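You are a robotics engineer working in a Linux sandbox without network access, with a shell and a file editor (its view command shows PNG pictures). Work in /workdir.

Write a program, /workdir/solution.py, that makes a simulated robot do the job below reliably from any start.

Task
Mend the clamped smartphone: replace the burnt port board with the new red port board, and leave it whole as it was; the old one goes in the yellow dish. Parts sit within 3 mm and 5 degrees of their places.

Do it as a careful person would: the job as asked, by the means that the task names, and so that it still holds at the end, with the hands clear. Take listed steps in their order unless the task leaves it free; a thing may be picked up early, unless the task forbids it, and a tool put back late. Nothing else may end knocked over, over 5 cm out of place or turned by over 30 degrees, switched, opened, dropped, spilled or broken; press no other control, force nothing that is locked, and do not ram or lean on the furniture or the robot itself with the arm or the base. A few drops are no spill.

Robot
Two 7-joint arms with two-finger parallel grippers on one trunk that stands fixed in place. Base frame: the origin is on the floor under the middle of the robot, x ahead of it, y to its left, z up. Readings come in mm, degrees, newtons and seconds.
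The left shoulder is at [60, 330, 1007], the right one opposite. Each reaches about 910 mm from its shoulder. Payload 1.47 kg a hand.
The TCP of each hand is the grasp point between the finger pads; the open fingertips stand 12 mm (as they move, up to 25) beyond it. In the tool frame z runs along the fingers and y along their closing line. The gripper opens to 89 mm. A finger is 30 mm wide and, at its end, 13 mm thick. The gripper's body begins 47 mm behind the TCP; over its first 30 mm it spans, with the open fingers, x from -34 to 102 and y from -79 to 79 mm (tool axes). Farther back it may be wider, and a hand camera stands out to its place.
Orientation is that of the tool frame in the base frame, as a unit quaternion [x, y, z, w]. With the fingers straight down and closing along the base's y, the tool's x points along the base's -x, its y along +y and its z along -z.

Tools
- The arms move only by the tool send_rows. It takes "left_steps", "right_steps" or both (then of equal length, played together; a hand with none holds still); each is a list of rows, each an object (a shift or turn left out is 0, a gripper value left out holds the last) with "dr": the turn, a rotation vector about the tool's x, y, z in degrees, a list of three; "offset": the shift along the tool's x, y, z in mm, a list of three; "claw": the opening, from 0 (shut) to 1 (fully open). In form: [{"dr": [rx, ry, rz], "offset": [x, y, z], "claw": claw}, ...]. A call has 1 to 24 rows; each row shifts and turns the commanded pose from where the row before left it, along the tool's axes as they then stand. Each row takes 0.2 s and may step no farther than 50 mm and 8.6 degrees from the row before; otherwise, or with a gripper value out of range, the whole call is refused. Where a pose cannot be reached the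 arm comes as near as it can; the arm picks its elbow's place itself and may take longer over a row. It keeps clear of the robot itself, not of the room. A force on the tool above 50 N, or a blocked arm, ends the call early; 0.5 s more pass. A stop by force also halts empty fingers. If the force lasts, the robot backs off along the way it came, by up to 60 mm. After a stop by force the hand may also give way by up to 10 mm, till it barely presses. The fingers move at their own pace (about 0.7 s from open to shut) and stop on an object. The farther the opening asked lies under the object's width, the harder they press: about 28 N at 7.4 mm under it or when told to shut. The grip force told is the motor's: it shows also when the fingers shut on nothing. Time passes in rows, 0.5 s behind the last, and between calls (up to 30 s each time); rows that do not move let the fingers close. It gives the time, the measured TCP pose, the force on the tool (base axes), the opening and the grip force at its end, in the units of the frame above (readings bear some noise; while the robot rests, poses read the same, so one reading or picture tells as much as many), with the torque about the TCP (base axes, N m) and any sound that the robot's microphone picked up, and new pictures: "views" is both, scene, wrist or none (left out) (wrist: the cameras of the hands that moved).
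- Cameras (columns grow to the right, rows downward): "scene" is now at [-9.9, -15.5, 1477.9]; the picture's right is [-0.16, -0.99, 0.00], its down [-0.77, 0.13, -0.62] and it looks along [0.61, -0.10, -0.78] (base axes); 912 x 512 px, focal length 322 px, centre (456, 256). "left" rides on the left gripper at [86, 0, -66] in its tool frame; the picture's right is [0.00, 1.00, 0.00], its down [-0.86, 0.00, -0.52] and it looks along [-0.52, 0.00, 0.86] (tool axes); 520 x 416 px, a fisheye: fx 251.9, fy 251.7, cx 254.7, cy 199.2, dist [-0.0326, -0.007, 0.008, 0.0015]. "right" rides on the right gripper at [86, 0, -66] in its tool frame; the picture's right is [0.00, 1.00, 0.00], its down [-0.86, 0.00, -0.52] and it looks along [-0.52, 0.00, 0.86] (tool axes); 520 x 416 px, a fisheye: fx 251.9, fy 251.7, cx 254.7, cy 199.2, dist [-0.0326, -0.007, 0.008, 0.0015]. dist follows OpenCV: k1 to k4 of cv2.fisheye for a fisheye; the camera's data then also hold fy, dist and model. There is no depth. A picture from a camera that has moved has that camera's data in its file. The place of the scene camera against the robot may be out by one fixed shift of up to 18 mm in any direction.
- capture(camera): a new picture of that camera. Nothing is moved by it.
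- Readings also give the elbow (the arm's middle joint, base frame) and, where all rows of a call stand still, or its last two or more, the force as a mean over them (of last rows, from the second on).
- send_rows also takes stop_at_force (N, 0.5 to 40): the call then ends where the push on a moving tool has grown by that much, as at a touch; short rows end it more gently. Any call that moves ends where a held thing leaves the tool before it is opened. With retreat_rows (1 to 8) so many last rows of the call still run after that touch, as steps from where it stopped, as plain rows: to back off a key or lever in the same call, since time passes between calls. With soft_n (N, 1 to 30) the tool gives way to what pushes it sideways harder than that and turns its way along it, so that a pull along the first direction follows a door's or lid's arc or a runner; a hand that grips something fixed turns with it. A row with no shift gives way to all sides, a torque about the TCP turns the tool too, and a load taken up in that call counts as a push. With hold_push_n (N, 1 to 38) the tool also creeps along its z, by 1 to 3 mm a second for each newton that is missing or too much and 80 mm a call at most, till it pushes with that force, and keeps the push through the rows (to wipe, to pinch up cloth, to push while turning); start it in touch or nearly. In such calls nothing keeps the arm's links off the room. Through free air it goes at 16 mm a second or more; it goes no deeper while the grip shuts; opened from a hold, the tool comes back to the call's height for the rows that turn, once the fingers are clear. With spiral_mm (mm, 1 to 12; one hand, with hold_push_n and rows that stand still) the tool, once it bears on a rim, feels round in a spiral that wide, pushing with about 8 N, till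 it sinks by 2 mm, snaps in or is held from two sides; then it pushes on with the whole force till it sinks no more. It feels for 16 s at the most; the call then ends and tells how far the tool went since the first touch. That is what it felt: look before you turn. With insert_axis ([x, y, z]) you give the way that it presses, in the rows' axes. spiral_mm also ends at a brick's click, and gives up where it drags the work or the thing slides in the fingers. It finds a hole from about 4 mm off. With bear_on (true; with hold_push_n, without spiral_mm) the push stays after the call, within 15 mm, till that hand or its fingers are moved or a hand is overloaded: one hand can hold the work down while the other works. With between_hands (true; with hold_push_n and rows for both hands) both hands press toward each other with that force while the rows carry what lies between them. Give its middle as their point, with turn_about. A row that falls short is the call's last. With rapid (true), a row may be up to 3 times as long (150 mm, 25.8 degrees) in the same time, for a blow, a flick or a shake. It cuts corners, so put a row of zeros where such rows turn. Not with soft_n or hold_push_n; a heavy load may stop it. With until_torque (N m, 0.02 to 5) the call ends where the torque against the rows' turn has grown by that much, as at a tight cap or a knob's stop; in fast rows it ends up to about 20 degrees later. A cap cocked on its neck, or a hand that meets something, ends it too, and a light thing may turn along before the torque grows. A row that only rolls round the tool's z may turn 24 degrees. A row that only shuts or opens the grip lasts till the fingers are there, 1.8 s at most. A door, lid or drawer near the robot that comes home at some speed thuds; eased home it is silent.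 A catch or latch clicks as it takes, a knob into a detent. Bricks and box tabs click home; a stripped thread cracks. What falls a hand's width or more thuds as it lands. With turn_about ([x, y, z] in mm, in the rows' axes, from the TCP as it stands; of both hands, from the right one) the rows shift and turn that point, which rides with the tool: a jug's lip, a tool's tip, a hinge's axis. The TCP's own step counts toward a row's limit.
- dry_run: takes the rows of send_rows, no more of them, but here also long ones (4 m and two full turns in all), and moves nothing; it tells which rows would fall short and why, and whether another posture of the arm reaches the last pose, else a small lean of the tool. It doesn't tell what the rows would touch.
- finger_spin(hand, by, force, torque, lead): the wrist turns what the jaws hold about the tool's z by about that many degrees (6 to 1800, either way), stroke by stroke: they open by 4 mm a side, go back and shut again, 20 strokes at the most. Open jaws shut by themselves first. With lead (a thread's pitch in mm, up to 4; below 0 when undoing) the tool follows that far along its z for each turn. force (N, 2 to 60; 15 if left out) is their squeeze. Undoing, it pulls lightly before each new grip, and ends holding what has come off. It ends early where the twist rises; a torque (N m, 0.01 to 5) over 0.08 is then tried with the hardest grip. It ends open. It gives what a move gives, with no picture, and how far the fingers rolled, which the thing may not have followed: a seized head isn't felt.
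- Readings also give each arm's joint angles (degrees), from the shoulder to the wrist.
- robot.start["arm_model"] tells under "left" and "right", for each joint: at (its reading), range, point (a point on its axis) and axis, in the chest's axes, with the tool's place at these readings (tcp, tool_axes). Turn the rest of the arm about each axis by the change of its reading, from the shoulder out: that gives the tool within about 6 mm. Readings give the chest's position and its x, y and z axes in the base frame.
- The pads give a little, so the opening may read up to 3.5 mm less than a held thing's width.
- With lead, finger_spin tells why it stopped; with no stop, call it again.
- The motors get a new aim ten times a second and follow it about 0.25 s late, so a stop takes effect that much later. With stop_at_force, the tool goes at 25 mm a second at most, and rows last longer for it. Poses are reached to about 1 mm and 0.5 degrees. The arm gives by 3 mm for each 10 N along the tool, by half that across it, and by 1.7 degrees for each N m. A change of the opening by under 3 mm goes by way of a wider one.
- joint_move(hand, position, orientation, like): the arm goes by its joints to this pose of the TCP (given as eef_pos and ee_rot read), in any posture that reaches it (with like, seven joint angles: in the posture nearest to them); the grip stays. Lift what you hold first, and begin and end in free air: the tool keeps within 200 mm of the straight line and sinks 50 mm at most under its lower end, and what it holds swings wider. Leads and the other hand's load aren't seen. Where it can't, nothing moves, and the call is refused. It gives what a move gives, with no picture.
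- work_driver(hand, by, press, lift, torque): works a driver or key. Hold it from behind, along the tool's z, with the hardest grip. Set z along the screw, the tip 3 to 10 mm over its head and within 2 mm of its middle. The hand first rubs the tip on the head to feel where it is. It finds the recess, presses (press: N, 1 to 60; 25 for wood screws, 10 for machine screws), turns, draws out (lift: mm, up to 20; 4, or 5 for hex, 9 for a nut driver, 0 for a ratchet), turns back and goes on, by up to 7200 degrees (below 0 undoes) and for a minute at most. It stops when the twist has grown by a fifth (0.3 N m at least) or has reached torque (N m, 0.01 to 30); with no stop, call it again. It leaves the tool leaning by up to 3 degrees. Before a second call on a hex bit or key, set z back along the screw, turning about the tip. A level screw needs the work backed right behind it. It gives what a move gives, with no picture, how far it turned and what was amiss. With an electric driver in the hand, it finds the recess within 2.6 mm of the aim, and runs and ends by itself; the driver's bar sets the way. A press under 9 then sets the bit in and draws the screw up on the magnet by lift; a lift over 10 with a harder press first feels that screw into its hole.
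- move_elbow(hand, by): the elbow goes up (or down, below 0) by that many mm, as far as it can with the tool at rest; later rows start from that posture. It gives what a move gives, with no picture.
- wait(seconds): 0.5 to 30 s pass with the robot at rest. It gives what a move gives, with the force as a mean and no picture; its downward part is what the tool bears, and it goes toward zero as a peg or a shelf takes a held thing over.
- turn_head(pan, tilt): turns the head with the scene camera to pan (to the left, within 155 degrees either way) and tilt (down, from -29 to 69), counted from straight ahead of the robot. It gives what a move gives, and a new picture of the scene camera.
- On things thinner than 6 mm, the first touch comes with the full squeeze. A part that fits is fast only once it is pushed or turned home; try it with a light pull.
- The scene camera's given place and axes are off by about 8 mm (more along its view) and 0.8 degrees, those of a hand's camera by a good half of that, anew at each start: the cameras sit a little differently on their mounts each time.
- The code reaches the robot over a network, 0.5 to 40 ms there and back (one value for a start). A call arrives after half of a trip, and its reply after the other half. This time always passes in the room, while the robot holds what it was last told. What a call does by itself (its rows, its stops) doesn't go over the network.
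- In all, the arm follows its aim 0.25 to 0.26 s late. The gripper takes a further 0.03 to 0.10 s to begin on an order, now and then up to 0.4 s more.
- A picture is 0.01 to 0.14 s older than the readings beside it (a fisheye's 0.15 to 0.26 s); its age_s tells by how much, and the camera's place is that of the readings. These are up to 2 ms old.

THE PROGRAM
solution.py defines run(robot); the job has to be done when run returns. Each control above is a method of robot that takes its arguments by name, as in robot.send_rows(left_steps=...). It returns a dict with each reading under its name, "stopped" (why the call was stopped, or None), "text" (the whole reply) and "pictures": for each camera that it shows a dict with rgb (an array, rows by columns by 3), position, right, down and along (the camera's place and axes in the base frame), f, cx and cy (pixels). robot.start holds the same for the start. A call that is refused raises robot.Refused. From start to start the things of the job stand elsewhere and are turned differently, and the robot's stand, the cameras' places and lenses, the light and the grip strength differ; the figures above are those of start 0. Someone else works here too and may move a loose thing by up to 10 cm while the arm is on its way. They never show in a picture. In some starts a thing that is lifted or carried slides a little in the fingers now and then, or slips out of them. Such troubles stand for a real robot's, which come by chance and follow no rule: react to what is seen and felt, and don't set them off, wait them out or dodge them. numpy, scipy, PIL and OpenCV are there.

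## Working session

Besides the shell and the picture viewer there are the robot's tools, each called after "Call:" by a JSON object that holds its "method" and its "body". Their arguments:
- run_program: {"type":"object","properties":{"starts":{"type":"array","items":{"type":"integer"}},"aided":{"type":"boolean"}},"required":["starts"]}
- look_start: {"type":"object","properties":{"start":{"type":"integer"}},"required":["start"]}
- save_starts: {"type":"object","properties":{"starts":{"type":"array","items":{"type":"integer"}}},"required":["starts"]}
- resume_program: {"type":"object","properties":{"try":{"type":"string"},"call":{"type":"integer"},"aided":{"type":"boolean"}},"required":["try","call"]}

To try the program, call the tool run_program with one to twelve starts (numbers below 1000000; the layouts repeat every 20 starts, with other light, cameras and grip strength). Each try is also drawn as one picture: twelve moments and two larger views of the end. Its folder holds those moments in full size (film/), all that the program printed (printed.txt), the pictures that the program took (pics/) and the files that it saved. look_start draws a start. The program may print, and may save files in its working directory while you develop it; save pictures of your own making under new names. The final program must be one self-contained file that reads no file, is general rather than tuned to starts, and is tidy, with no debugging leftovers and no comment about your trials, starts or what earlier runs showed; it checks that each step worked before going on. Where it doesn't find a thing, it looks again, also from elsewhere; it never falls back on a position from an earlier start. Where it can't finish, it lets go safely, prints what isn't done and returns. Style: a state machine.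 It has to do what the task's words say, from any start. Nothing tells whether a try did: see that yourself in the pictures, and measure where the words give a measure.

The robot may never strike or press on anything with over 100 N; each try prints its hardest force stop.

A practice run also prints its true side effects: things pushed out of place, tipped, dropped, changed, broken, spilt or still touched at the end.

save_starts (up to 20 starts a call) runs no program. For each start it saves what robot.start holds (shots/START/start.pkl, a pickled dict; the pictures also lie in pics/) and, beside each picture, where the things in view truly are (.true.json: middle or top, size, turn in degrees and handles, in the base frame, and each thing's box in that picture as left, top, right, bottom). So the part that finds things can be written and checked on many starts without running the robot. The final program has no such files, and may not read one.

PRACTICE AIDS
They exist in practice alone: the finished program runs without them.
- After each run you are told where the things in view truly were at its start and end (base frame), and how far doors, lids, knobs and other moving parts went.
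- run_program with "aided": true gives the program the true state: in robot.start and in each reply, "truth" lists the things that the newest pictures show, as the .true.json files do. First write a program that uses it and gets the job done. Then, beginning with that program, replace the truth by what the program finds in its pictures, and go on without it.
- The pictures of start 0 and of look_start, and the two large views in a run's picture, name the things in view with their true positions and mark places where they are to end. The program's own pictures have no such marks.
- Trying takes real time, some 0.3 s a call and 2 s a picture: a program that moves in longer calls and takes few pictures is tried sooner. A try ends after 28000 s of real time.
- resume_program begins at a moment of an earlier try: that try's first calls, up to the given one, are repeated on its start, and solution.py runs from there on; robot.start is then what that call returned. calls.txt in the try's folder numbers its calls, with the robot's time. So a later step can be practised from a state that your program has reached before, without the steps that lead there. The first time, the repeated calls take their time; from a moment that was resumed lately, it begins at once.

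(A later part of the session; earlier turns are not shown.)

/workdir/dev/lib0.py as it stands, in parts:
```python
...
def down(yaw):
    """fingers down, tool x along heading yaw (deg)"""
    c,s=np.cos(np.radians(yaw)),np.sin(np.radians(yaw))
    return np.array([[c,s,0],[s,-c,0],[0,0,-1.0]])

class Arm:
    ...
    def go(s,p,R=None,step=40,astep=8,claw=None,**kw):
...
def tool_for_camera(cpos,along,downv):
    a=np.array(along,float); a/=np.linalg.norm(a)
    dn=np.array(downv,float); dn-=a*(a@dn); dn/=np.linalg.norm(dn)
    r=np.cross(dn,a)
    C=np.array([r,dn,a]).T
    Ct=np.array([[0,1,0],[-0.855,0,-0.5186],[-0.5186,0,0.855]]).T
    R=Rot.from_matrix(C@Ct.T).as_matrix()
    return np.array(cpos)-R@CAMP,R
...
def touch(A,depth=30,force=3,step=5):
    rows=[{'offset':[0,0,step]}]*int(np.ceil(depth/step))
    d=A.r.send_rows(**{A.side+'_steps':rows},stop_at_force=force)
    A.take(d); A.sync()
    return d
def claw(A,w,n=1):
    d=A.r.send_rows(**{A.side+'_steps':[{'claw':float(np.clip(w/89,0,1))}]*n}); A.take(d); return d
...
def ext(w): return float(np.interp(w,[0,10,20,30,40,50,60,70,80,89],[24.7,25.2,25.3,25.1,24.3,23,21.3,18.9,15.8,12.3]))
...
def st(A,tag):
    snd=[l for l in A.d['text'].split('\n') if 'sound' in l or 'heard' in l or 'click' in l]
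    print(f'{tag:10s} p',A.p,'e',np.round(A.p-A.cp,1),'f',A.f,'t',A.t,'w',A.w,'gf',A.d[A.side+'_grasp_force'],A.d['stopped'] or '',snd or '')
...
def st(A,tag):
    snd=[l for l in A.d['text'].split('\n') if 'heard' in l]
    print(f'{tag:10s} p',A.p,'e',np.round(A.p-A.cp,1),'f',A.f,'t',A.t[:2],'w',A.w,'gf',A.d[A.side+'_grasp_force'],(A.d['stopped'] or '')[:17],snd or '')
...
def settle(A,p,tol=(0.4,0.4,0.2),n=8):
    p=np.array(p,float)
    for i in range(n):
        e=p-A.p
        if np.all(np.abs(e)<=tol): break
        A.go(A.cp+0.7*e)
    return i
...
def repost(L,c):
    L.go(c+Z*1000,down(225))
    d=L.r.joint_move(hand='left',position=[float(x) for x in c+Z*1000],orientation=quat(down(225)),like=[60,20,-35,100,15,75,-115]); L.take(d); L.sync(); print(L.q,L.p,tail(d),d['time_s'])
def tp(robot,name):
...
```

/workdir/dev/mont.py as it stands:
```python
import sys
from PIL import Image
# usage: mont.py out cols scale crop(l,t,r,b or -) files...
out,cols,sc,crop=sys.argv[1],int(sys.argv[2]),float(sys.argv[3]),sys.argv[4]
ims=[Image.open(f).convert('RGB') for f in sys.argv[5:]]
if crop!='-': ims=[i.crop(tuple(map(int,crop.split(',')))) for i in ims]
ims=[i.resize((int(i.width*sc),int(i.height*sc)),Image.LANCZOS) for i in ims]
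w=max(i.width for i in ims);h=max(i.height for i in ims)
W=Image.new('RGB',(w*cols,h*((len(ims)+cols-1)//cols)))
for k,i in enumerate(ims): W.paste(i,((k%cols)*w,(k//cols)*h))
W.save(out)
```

Call:
{"method": "resume_program", "body": {"try": "runs/012_start0", "call": 196, "aided": true}}

```text
start 0: the program ran to its end; ended at 193 s after 14 calls; force stops 0; side effects: none; picture: runs/013_start0/film.png
truly, at the start (base frame, mm): red port board middle [578.0, -41.0, 794.0], turned -26.0 degrees; back shell middle [495.0, 43.0, 807.0], turned -45.0 degrees; yellow dish top [651.0, -134.0, 784.0], turned -45.0 degrees; felt cleaning pad middle [587.0, 220.0, 788.0]; board rest middle [578.0, -41.0, 786.0], turned -26.0 degrees; white parts tray middle [693.0, 128.0, 790.0], turned -45.0 degrees; yellow dish middle [651.0, -134.0, 791.0], turned -45.0 degrees; steel tweezers middle [768.0, 81.0, 784.0], turned 50.0 degrees; tweezer leg middle [756.0, 71.0, 784.0], turned to -0.0 degrees (shut 0.0, open 4.0)
truly, at the end (base frame, mm): red port board middle [578.0, -41.0, 794.0], turned -26.0 degrees; speaker module middle [495.0, 199.0, 782.0], turned -45.0 degrees; pouch battery middle [336.0, 174.0, 783.0], turned -45.0 degrees; aerial frame middle [393.0, 232.0, 783.0], turned -45.0 degrees; back shell middle [403.0, 134.0, 784.0], turned -45.0 degrees; burnt port board middle [462.0, 10.0, 807.0], turned -45.0 degrees; yellow dish top [651.0, -134.0, 784.0], turned -45.0 degrees; board rest middle [578.0, -41.0, 786.0], turned -26.0 degrees; yellow dish middle [651.0, -134.0, 791.0], turned -45.0 degrees; felt cleaning pad middle [587.0, 220.0, 788.0]; white parts tray middle [693.0, 128.0, 790.0], turned -45.0 degrees;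 charging board middle [845.0, -59.0, 788.0], turned -37.0 degrees; fitted battery middle [877.0, -16.0, 788.0], turned -37.0 degrees; red scrap tray middle [799.0, 262.0, 800.0], turned -45.0 degrees; open phone middle [884.0, -7.0, 787.0], turned -37.0 degrees
truly, parts that move: tweezer leg turns from 0 (shut) to 4 (open) degrees: -0 at the start, -0 to -0 on the way, -0 at the end
  touch    p [461.2   9.1 832.9] e [0. 0. 0.] f [ 0.1  0.5 -0.2] t [-0.03  0.  ] w 0.4 gf 0.5 stopped in row 8  
      tip 808.0
  push     p [461.3   8.9 832.5] e [ 0.1 -0.2  0.6] f [-0.5 -0.4  1.9] t [ 0.01 -0.01] w 0.0 gf 0.2  
  push     p [461.    8.1 832.3] e [-0.2 -1.   1.4] f [-1.4 -0.5  3.7] t [0.02 0.05] w 3.4 gf 0.1  
  push     p [461.3   8.3 832.1] e [ 0.1 -0.8  2.2] f [-1.6  0.3  5.9] t [0.06 0.  ] w 3.4 gf 0.1  
  push     p [461.3   8.3 832.1] e [ 0.1 -0.8  3.2] f [-1.3  0.1  6.4] t [0.06 0.03] w 3.4 gf 0.1  
  push     p [461.7   8.4 832.2] e [ 0.5 -0.7  4.3] f [-1.2  0.6  7.9] t [0.08 0.09] w 2.1 gf 0.7  
  push     p [462.1   8.4 832.1] e [ 0.9 -0.7  5.2] f [-3.2  2.7 11.5] t [0.06 0.11] w 0.0 gf 0.4  
[([462.0, 10.0, 807.0], -45.0, 0, [805.0, 808.0])]
```

```bash
cd /workdir; R=$(ls -d runs/* | tail -1); python3 dev/mont.py pics/a.png 2 5 180,170,340,290 $R/pics/*_left.png
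```

```text
(no output)
```

View /workdir/pics/a.png

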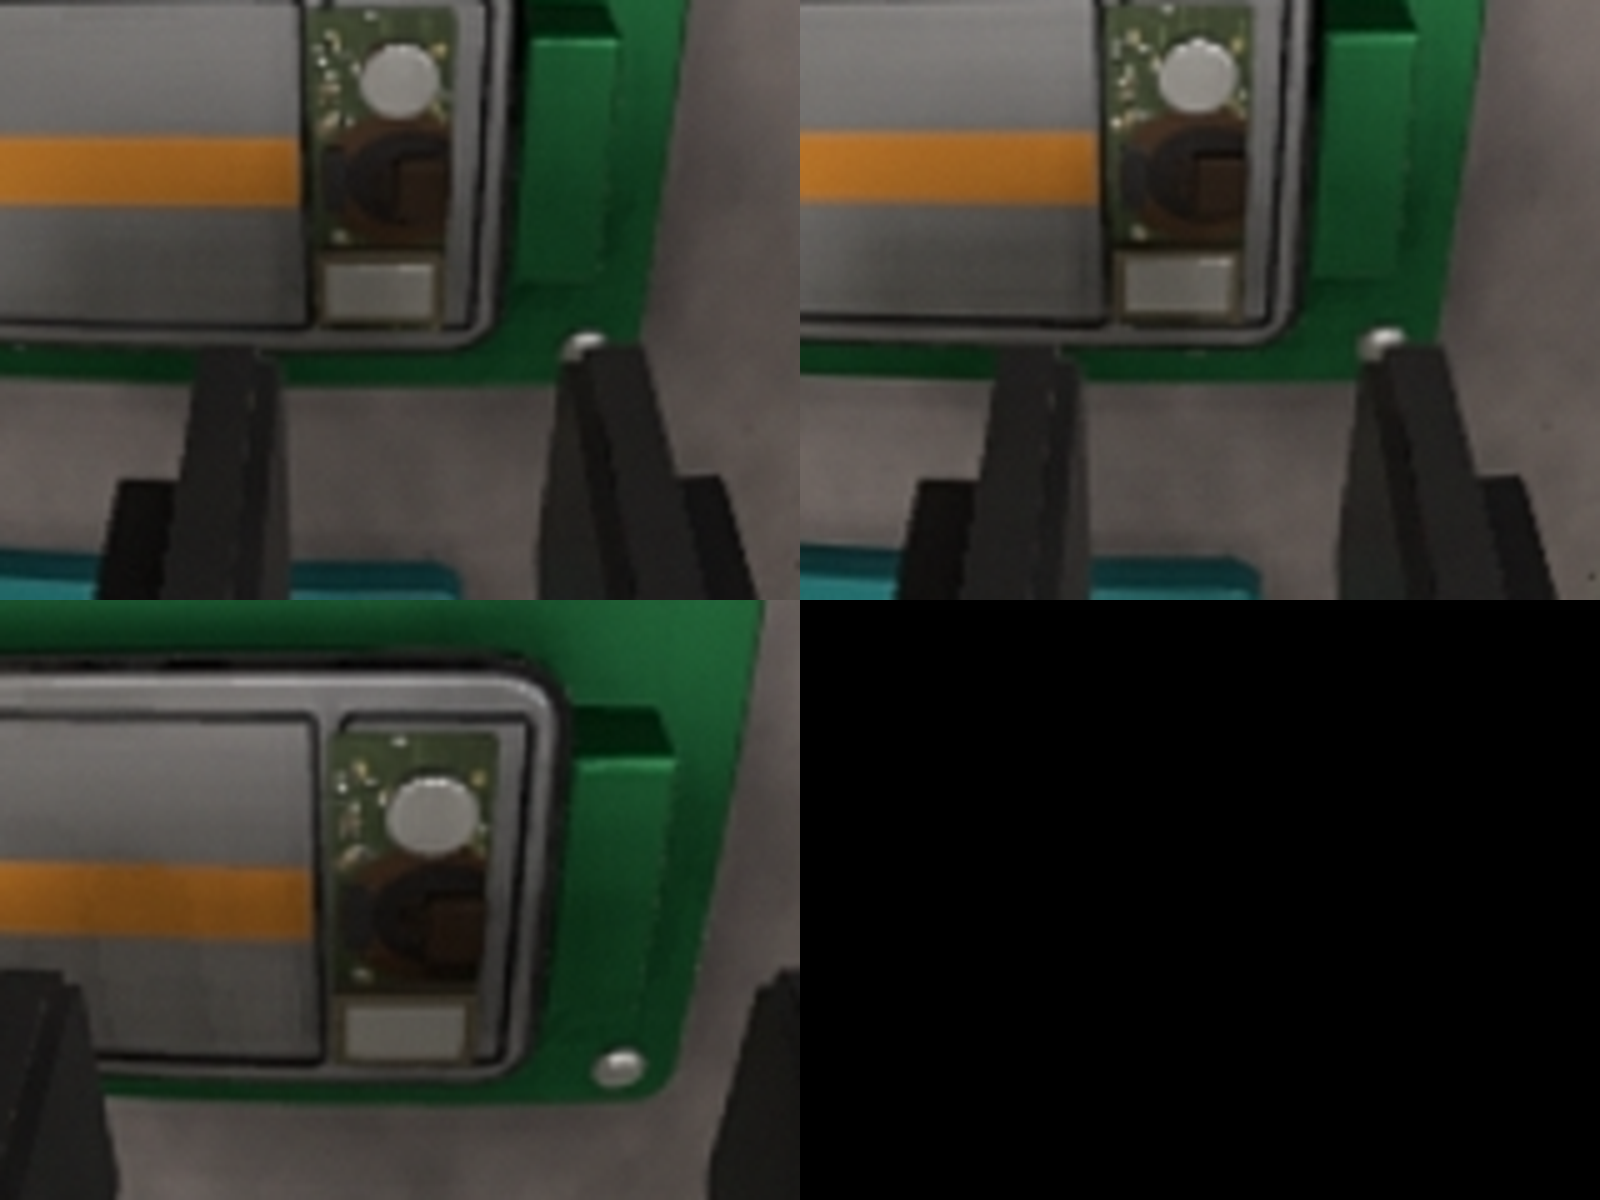

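```bash
cd /workdir; cat > dev/e9.py <<'EOF'
import json
LOG=[]
def shot(L,tag):
    L.r.send_rows(left_steps=[{},{}])
    p=L.r.capture(camera='left')['pictures']['left']; LOG.append((tag,p)); pickle.dump(LOG,open('views.pkl','wb'))
def views(L,c,tag,full=True,ztop=811,rad=70):
    # vertical tool, several headings, camera about over the target
    for yaw,off,h in ((225,rad,42),(225,15,32),(180,rad,42),(270,rad,42),(315,rad,42),(315,15,32))[:6 if full else 2]:
        R=down(yaw); L.go(c-R[:,0]*off+Z*(ztop+h-12),R); shot(L,tag)
    if full:
        L.go(c+Z*880,down(225))
        for al in (-Z,-Z+0.4*V,-Z-0.4*V,-Z-0.35*U):
            al=al/np.linalg.norm(al)
            p,R=tool_for_camera(c+Z*ztop-al*165,al,U); L.go(p,R); shot(L,tag)
        L.go(c+Z*880,down(225))
def out(L,c,w,spot,h,yaw=225):
    L.go(c+Z*860,down(yaw),claw=(w+7)/89)
    L.go(c+Z*(803.4+h+ext(w)),step=15); settle(L,c+Z*(803.4+h+ext(w)),(.7,.7,.3),4); shot(L,'pre')
    claw(L,w-10); st(L,'grip'); shot(L,'grip')
    L.go(L.cp+Z*5); st(L,'lift'); shot(L,'lift'); L.go(L.cp+Z*25); shot(L,'lift')
    L.go(spot+Z*855); L.go(spot+Z*812); touch(L,30,2,2); st(L,'put')
    claw(L,w+8); L.go(spot+Z*860); claw(L,89)
def run(robot):
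    L=Arm(robot,'left'); Rr=Arm(robot,'right')
    Rr.go([300,-350,1100])
    c=np.array([495,43,0.])
    L.go(c+Z*900,down(225))
    views(L,c,'A')
    S=c-V*110; A=c-V*110+U*115; B=c-V*200+U*100; K=c+U*130+V*0
    out(L,c,60,S,1.0); views(L,c,'B'); views(L,S,'shell',False,790)
    out(L,c+U*41,53,A,1.0); views(L,c,'C'); views(L,A,'aerial',False,790)
    out(L,c-U*5,46,B,1.8); views(L,c,'D'); views(L,B,'battery',False,790)
    out(L,c-U*49,53,K,1.0); views(L,c-U*20,'E'); views(L,K,'speaker',False,800)
    print(L.q)
    views(L,np.array([578,-41,0.]),'red',True,805,50)
EOF
cat dev/lib0.py dev/e9.py > solution.py
```

```text
(no output)
```

Call:
{"method": "run_program", "body": {"starts": [0], "aided": true}}

```text
start 0: the program ran to its end; ended at 285 s after 309 calls; force stops 0; side effects: none; picture: runs/014_start0/film.png
truly, at the start (base frame, mm): red port board middle [578.0, -41.0, 794.0], turned -26.0 degrees; back shell middle [495.0, 43.0, 807.0], turned -45.0 degrees; yellow dish top [651.0, -134.0, 784.0], turned -45.0 degrees; felt cleaning pad middle [587.0, 220.0, 788.0]; board rest middle [578.0, -41.0, 786.0], turned -26.0 degrees; white parts tray middle [693.0, 128.0, 790.0], turned -45.0 degrees; yellow dish middle [651.0, -134.0, 791.0], turned -45.0 degrees; steel tweezers middle [768.0, 81.0, 784.0], turned 50.0 degrees; tweezer leg middle [756.0, 71.0, 784.0], turned to -0.0 degrees (shut 0.0, open 4.0)
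truly, at the end (base frame, mm): red port board middle [578.0, -41.0, 794.0], turned -26.0 degrees; speaker module middle [592.0, 133.0, 782.0], turned -48.0 degrees; pouch battery middle [424.0, 253.0, 783.0], turned -45.0 degrees; aerial frame middle [499.0, 202.0, 783.0], turned -45.0 degrees; back shell middle [418.0, 120.0, 784.0], turned -45.0 degrees; burnt port board middle [460.0, 8.0, 805.0], turned -45.0 degrees; yellow dish top [651.0, -134.0, 784.0], turned -45.0 degrees; board rest middle [578.0, -41.0, 786.0], turned -26.0 degrees; yellow dish middle [651.0, -134.0, 791.0], turned -45.0 degrees; white parts tray middle [697.0, 126.0, 790.0], turned -45.0 degrees; felt cleaning pad middle [587.0, 220.0, 788.0]; charging board middle [845.0, -59.0, 788.0], turned -37.0 degrees; fitted battery middle [877.0, -16.0, 788.0], turned -37.0 degrees; open phone middle [884.0, -7.0, 787.0], turned -37.0 degrees; rubber work mat middle [923.0, -39.0, 781.0], turned -45.0 degrees
truly, parts that move: tweezer leg turns from 0 (shut) to 4 (open) degrees: -0 at the start, -0 to -0 on the way, -0 at the end
grip       p [495.1  43.  826.2] e [0.6 0.2 0.9] f [0.  0.4 0. ] t [-0.02 -0.05] w 59.9 gf 25.6  
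lift       p [495.2  42.3 830.2] e [ 0.7 -0.5 -0.1] f [ 0.  -0.7 -0.6] t [ 0.03 -0.02] w 59.9 gf 26.3  ['heard: pop']
put        p [418.  120.3 803.3] e [0. 0. 0.] f [-0.2 -0.3  1.3] t [ 0.04 -0.08] w 59.9 gf 26.1 stopped in row 6  
grip       p [523.7  71.5 826.9] e [ 0.4 -1.   0.6] f [ 1.3 -1.4  0.3] t [ 0.   -0.06] w 53.1 gf 27.1  
lift       p [522.8  71.8 831. ] e [-0.5 -0.7 -0.3] f [-0.4  0.5 -0.2] t [0.02 0.02] w 53.1 gf 26.4  ['heard: pop']
put        p [499.1 202.1 803.5] e [0. 0. 0.] f [-1.6 -0.5 -0.2] t [-0.03 -0.05] w 53.1 gf 26.6 stopped in row 6  
grip       p [491.3  38.8 829.6] e [ 0.2 -1.6  0.7] f [ 1.7 -1.4 -0.6] t [ 0.01 -0.05] w 45.8 gf 26.5  
lift       p [490.7  39.4 833.5] e [-0.4 -1.  -0.4] f [ 0.3 -0.5 -1.4] t [0.01 0.01] w 45.8 gf 26.4  
put        p [424.7 254.  806.2] e [0. 0. 0.] f [-0.8  0.   0.5] t [-0.01 -0.01] w 45.8 gf 26.8 stopped in row 6  
grip       p [460.7   8.5 826.6] e [ 0.1 -0.2 -1.5] f [ 0.4 -1.3  0.2] t [ 0.   -0.05] w 52.8 gf 26.4  
lift       p [460.4   8.1 831.6] e [-0.2 -0.6 -1.5] f [ 0.7 -0.1  0.2] t [0.01 0.02] w 52.8 gf 26.1  ['heard: pop']
put        p [590.5 133.2 821.4] e [0. 0. 0.] f [0.8 0.9 1.4] t [-0.03 -0.07] w 52.8 gf 26.7 stopped in row 2  
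[58.5, 38.9, -47.2, 101.7, 34.1, 54.9, -137.8]
```

```bash
cd /workdir; cat > dev/vis0.py <<'EOF'
import numpy as np, cv2, pickle
from scipy.spatial.transform import Rotation as Rot
from scipy.optimize import least_squares
U=np.array([.70711,.70711,0]); V=np.array([.70711,-.70711,0]); Z=np.array([0,0,1.])
def campose(p,d=np.zeros(6)):
    R=Rot.from_matrix(np.array([p['right'],p['down'],p['along']]).T).as_matrix()
    return np.array(p['position'])+R@d[:3], R@Rot.from_rotvec(np.radians(d[3:6])).as_matrix()
def project(p,P,d=np.zeros(6)):
    t,R=campose(p,d); q=(P-t)@R
    r=np.hypot(q[...,0],q[...,1]); th=np.arctan2(r,q[...,2]); k=p['dist']; t2=th*th
    s=th*(1+t2*(k[0]+t2*(k[1]+t2*(k[2]+t2*k[3]))))/np.maximum(r,1e-9)
    return np.stack([p['cx']+p['f']*s*q[...,0],p['cy']+p['fy']*s*q[...,1]],-1)
def ortho(p,c,z,hx,hy,res,d=np.zeros(6),ax=V,ay=U,img=None):
    xs=np.arange(-hx,hx+1e-6,res); ys=np.arange(hy,-hy-1e-6,-res)
    P=np.array([c[0],c[1],z])+xs[None,:,None]*ax+ys[:,None,None]*ay
    uv=project(p,P,d).astype(np.float32)
    return cv2.remap(p['rgb'] if img is None else img,uv[...,0],uv[...,1],cv2.INTER_CUBIC)
def grid(im,hx,hy,res,step=5):
    im=im.copy(); o=im.copy()
    for x in range(-int(hx//step)*step,int(hx)+1,step):
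        px=int(round((x+hx)/res)); cv2.line(o,(px,0),(px,im.shape[0]),(255,0,255) if x==0 else (0,255,255),1)
    for y in range(-int(hy//step)*step,int(hy)+1,step):
        py=int(round((hy-y)/res)); cv2.line(o,(0,py),(im.shape[1],py),(255,0,255) if y==0 else (0,255,255),1)
    im=cv2.addWeighted(im,0.75,o,0.25,0)
    for x in range(-int(hx//10)*10,int(hx)+1,10): cv2.putText(im,str(x),(int((x+hx)/res)-10,12),0,0.4,(255,255,0),1)
    for y in range(-int(hy//10)*10,int(hy)+1,10): cv2.putText(im,str(y),(0,int((hy-y)/res)+4),0,0.4,(255,255,0),1)
    return im
def save(name,ims,cols=None):
    cols=cols or len(ims); h=max(i.shape[0] for i in ims); w=max(i.shape[1] for i in ims)
    W=np.zeros((h*((len(ims)+cols-1)//cols),w*cols,3),np.uint8)
    for k,i in enumerate(ims): W[(k//cols)*h:(k//cols)*h+i.shape[0],(k%cols)*w:(k%cols)*w+i.shape[1]]=i
    cv2.imwrite('/workdir/pics/'+name+'.png',W[...,::-1])
EOF
cat > dev/cal0.py <<'EOF'
from vis0 import *
L=pickle.load(open('/workdir/runs/014_start0/views.pkl','rb'))
c=np.array([495,43.])
ps=[p for t,p in L if t in 'BC']
def feat(p,d,z,res,sig):
    g=p['rgb'].astype(np.float32).mean(2)
    o=ortho(p,c-U[:2]*6,z,20,22,res,d,img=np.log(g+5))
    o=cv2.GaussianBlur(o,(0,0),sig/res)-cv2.GaussianBlur(o,(0,0),(3*sig+1)/res)
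    return (o-o.mean())/o.std()
x=np.r_[np.zeros(6),809.]
for sig in (3,1.5,0.7):
    def res(x):
        F=np.array([feat(p,x[:6],x[6],0.5,sig) for p in ps])
        return (F-F.mean(0)).ravel()
    def jac(x):
        J=[]
        for i in range(7):
            e=np.zeros(7); e[i]=0.1 if i not in (3,4,5) else 0.05
            J.append((res(x+e)-res(x-e))/(2*e[i]))
        return np.array(J).T
    r=least_squares(res,x,jac,max_nfev=12); x=r.x; print(sig,np.round(x,3),np.sqrt(np.mean(r.fun**2)))
np.save('/workdir/dev/d0.npy',x[:6])
# residual shift per view
F=[feat(p,x[:6],x[6],0.25,0.6) for p in ps]; M=np.mean(F,0)
for f in F:
    w=np.eye(2,3,dtype=np.float32); cc,w=cv2.findTransformECC(M,f,w,cv2.MOTION_TRANSLATION); print(round(cc,2),np.round(w[:,2]*0.25,2),end='; ')
EOF
cd dev; python3 cal0.py
```

```text
3 [-6.74500e+00 -5.19000e-01  3.38800e+00  9.46000e-01  1.43800e+00
  2.79000e+00  8.08742e+02] 0.5696609
1.5 [-4.38700e+00 -2.63700e+00  4.06000e+00  1.38000e-01  1.94000e-01
 -4.61000e-01  8.08694e+02] 0.33266842
0.7 [-4.79900e+00 -2.41100e+00  3.90800e+00  1.57000e-01  3.16000e-01
 -3.10000e-01  8.08739e+02] 0.30712962
0.98 [-0.21 -0.04]; 0.95 [-0.07 -0.07]; 0.98 [-0.11  0.16]; 0.97 [ 0.02 -0.18]; 0.97 [-0.05  0.16]; 0.97 [0.27 0.  ]; 0.94 [-0.18  0.04]; 0.92 [0.03 0.33]; 0.93 [ 0.07 -0.17]; 0.94 [-0.06  0.09]; 0.98 [0.04 0.02]; 0.96 [-0.07 -0.07]; 0.98 [ 0.01 -0.01]; 0.97 [-0.05 -0.07]; 0.97 [ 0.08 -0.03]; 0.96 [ 0.2  -0.08]; 0.94 [ 0.14 -0.12]; 0.94 [0.04 0.03]; 0.94 [-0.01 -0.02]; 0.95 [-0.07 -0.04]; 
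```

```bash
cd /workdir/dev; cat > m1.py <<'EOF'
from vis0 import *
L=pickle.load(open('/workdir/runs/014_start0/views.pkl','rb')); d=np.load('d0.npy')
c=np.array([495,43.])
def mean(tag,c,z,hx,hy,res,idx=None,**k):
    ps=[p for t,p in L if t==tag]
    if idx: ps=[ps[i] for i in idx]
    return np.mean([ortho(p,c,z,hx,hy,res,d,**k) for p in ps],0).astype(np.uint8)
if __name__=='__main__':
    ims=[grid(mean(t,c,z,52,100,0.16,[0,2,3,4,6]),52,100,0.16,10) for t,z in (('A',790),('A',811.3),('B',809))]
    save('a',ims)
EOF
python3 m1.py
```

```text
(no output)
```

View /workdir/pics/a.png

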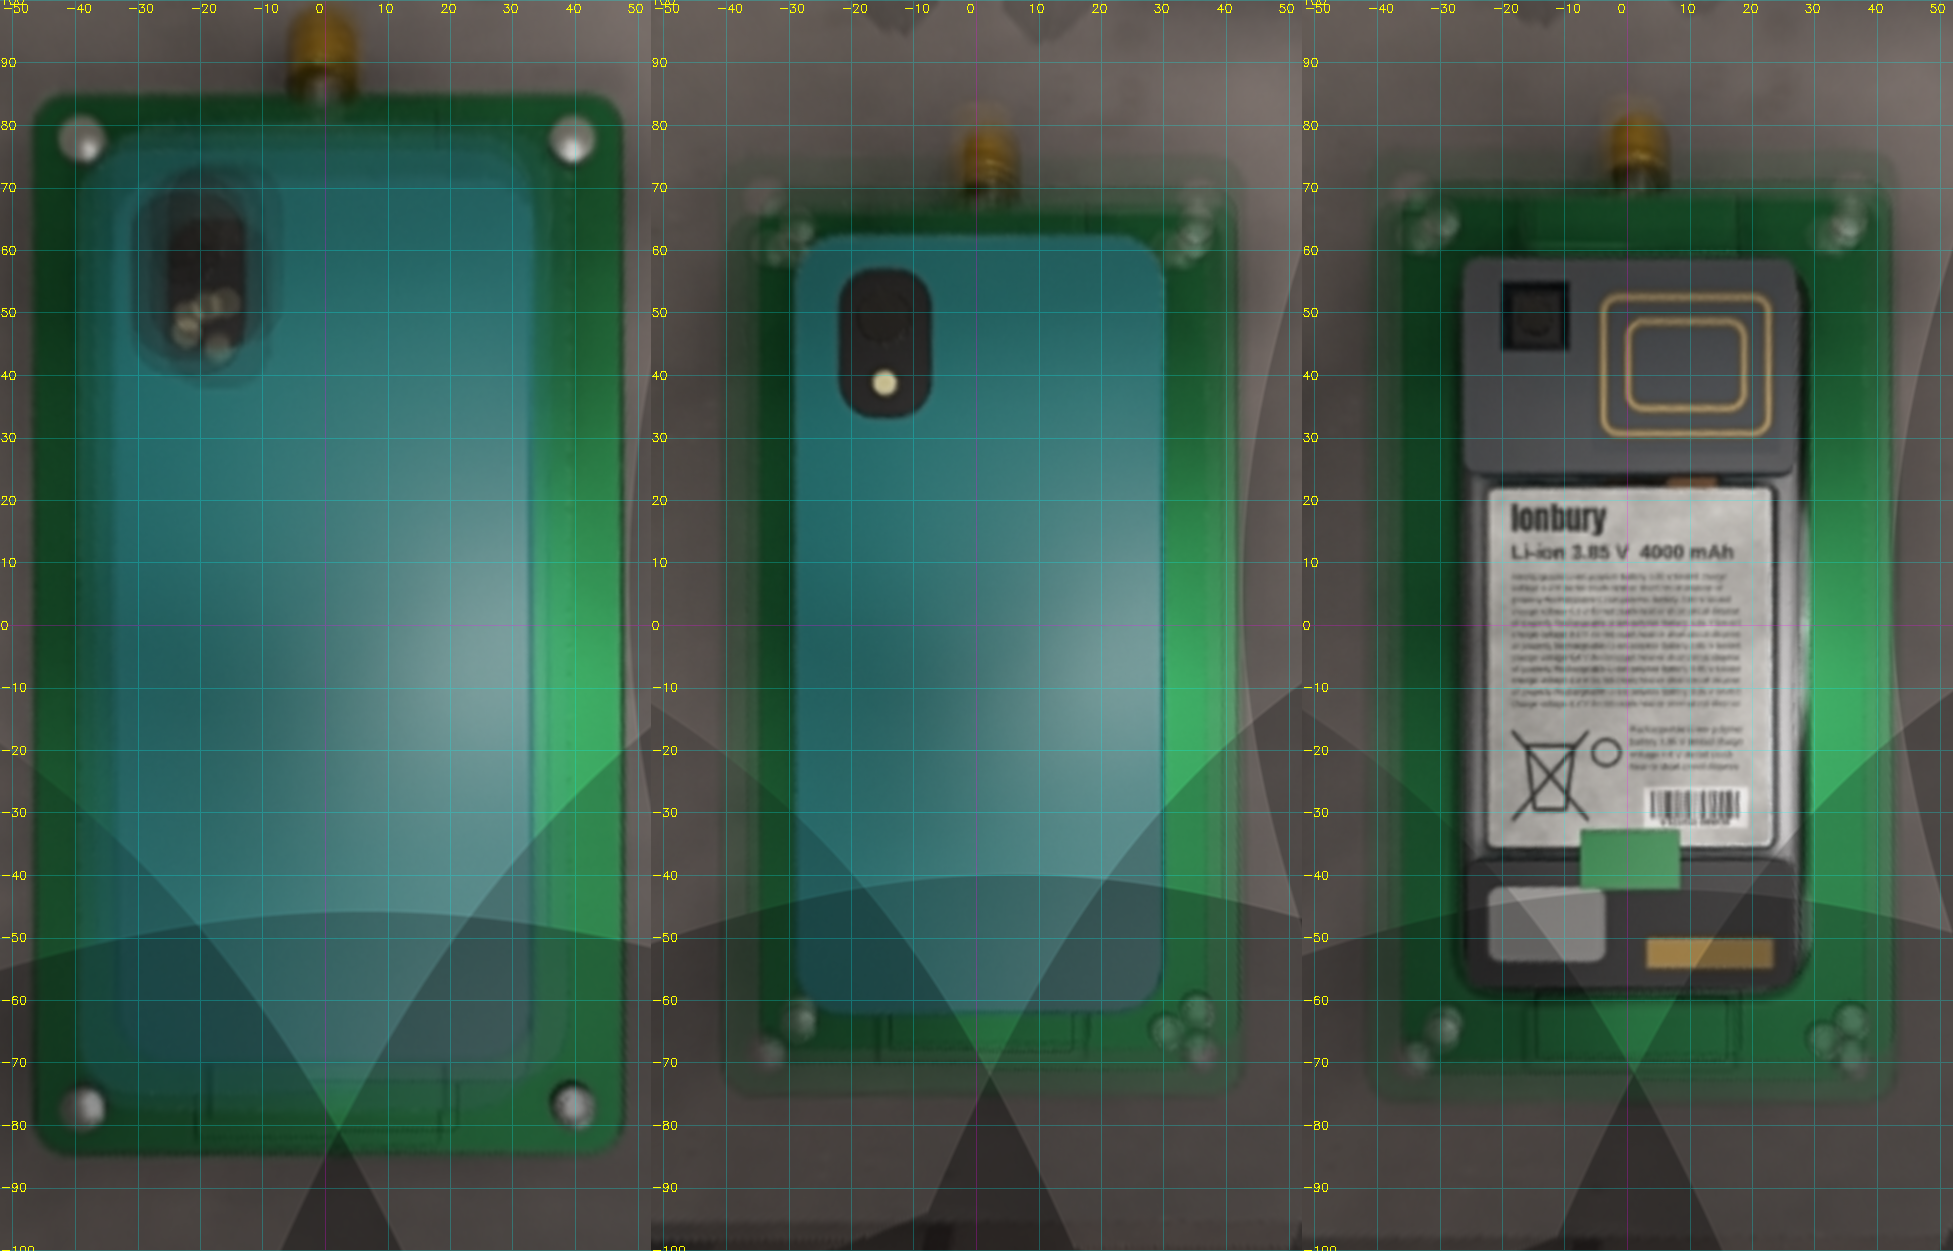

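```bash
cd /workdir/dev; cat > m2.py <<'EOF'
from m1 import *
c=c+V[:2]*0.5
a=grid(mean('E',c,804.5,33,66,0.11,[0,2,3,4,6]),33,66,0.11,5)
r=0.075
ims=[grid(mean('E',c-U[:2]*49,805.3,32,15,r,[0,1,2,3,4]),32,15,r,5),
 grid(mean('red',np.array([578,-41]),794,32,15,r,[0,1,2,3,4],ax=np.array([.8988,-.4384,0]),ay=np.array([.4384,.8988,0])),32,15,r,5),
 grid(mean('D',c-U[:2]*49,808,32,15,r,[0,2,3,4,6]),32,15,r,5)]
save('b',ims,1)
b=cv2.imread('/workdir/pics/b.png')[...,::-1]
save('a',[a,b])
im=cv2.imread('/workdir/pics/a.png'); im=np.concatenate([im[:,:a.shape[1]],im[:,b.shape[1]:]],1); cv2.imwrite('/workdir/pics/a.png',im)
EOF
python3 m2.py
```

```text
(no output)
```

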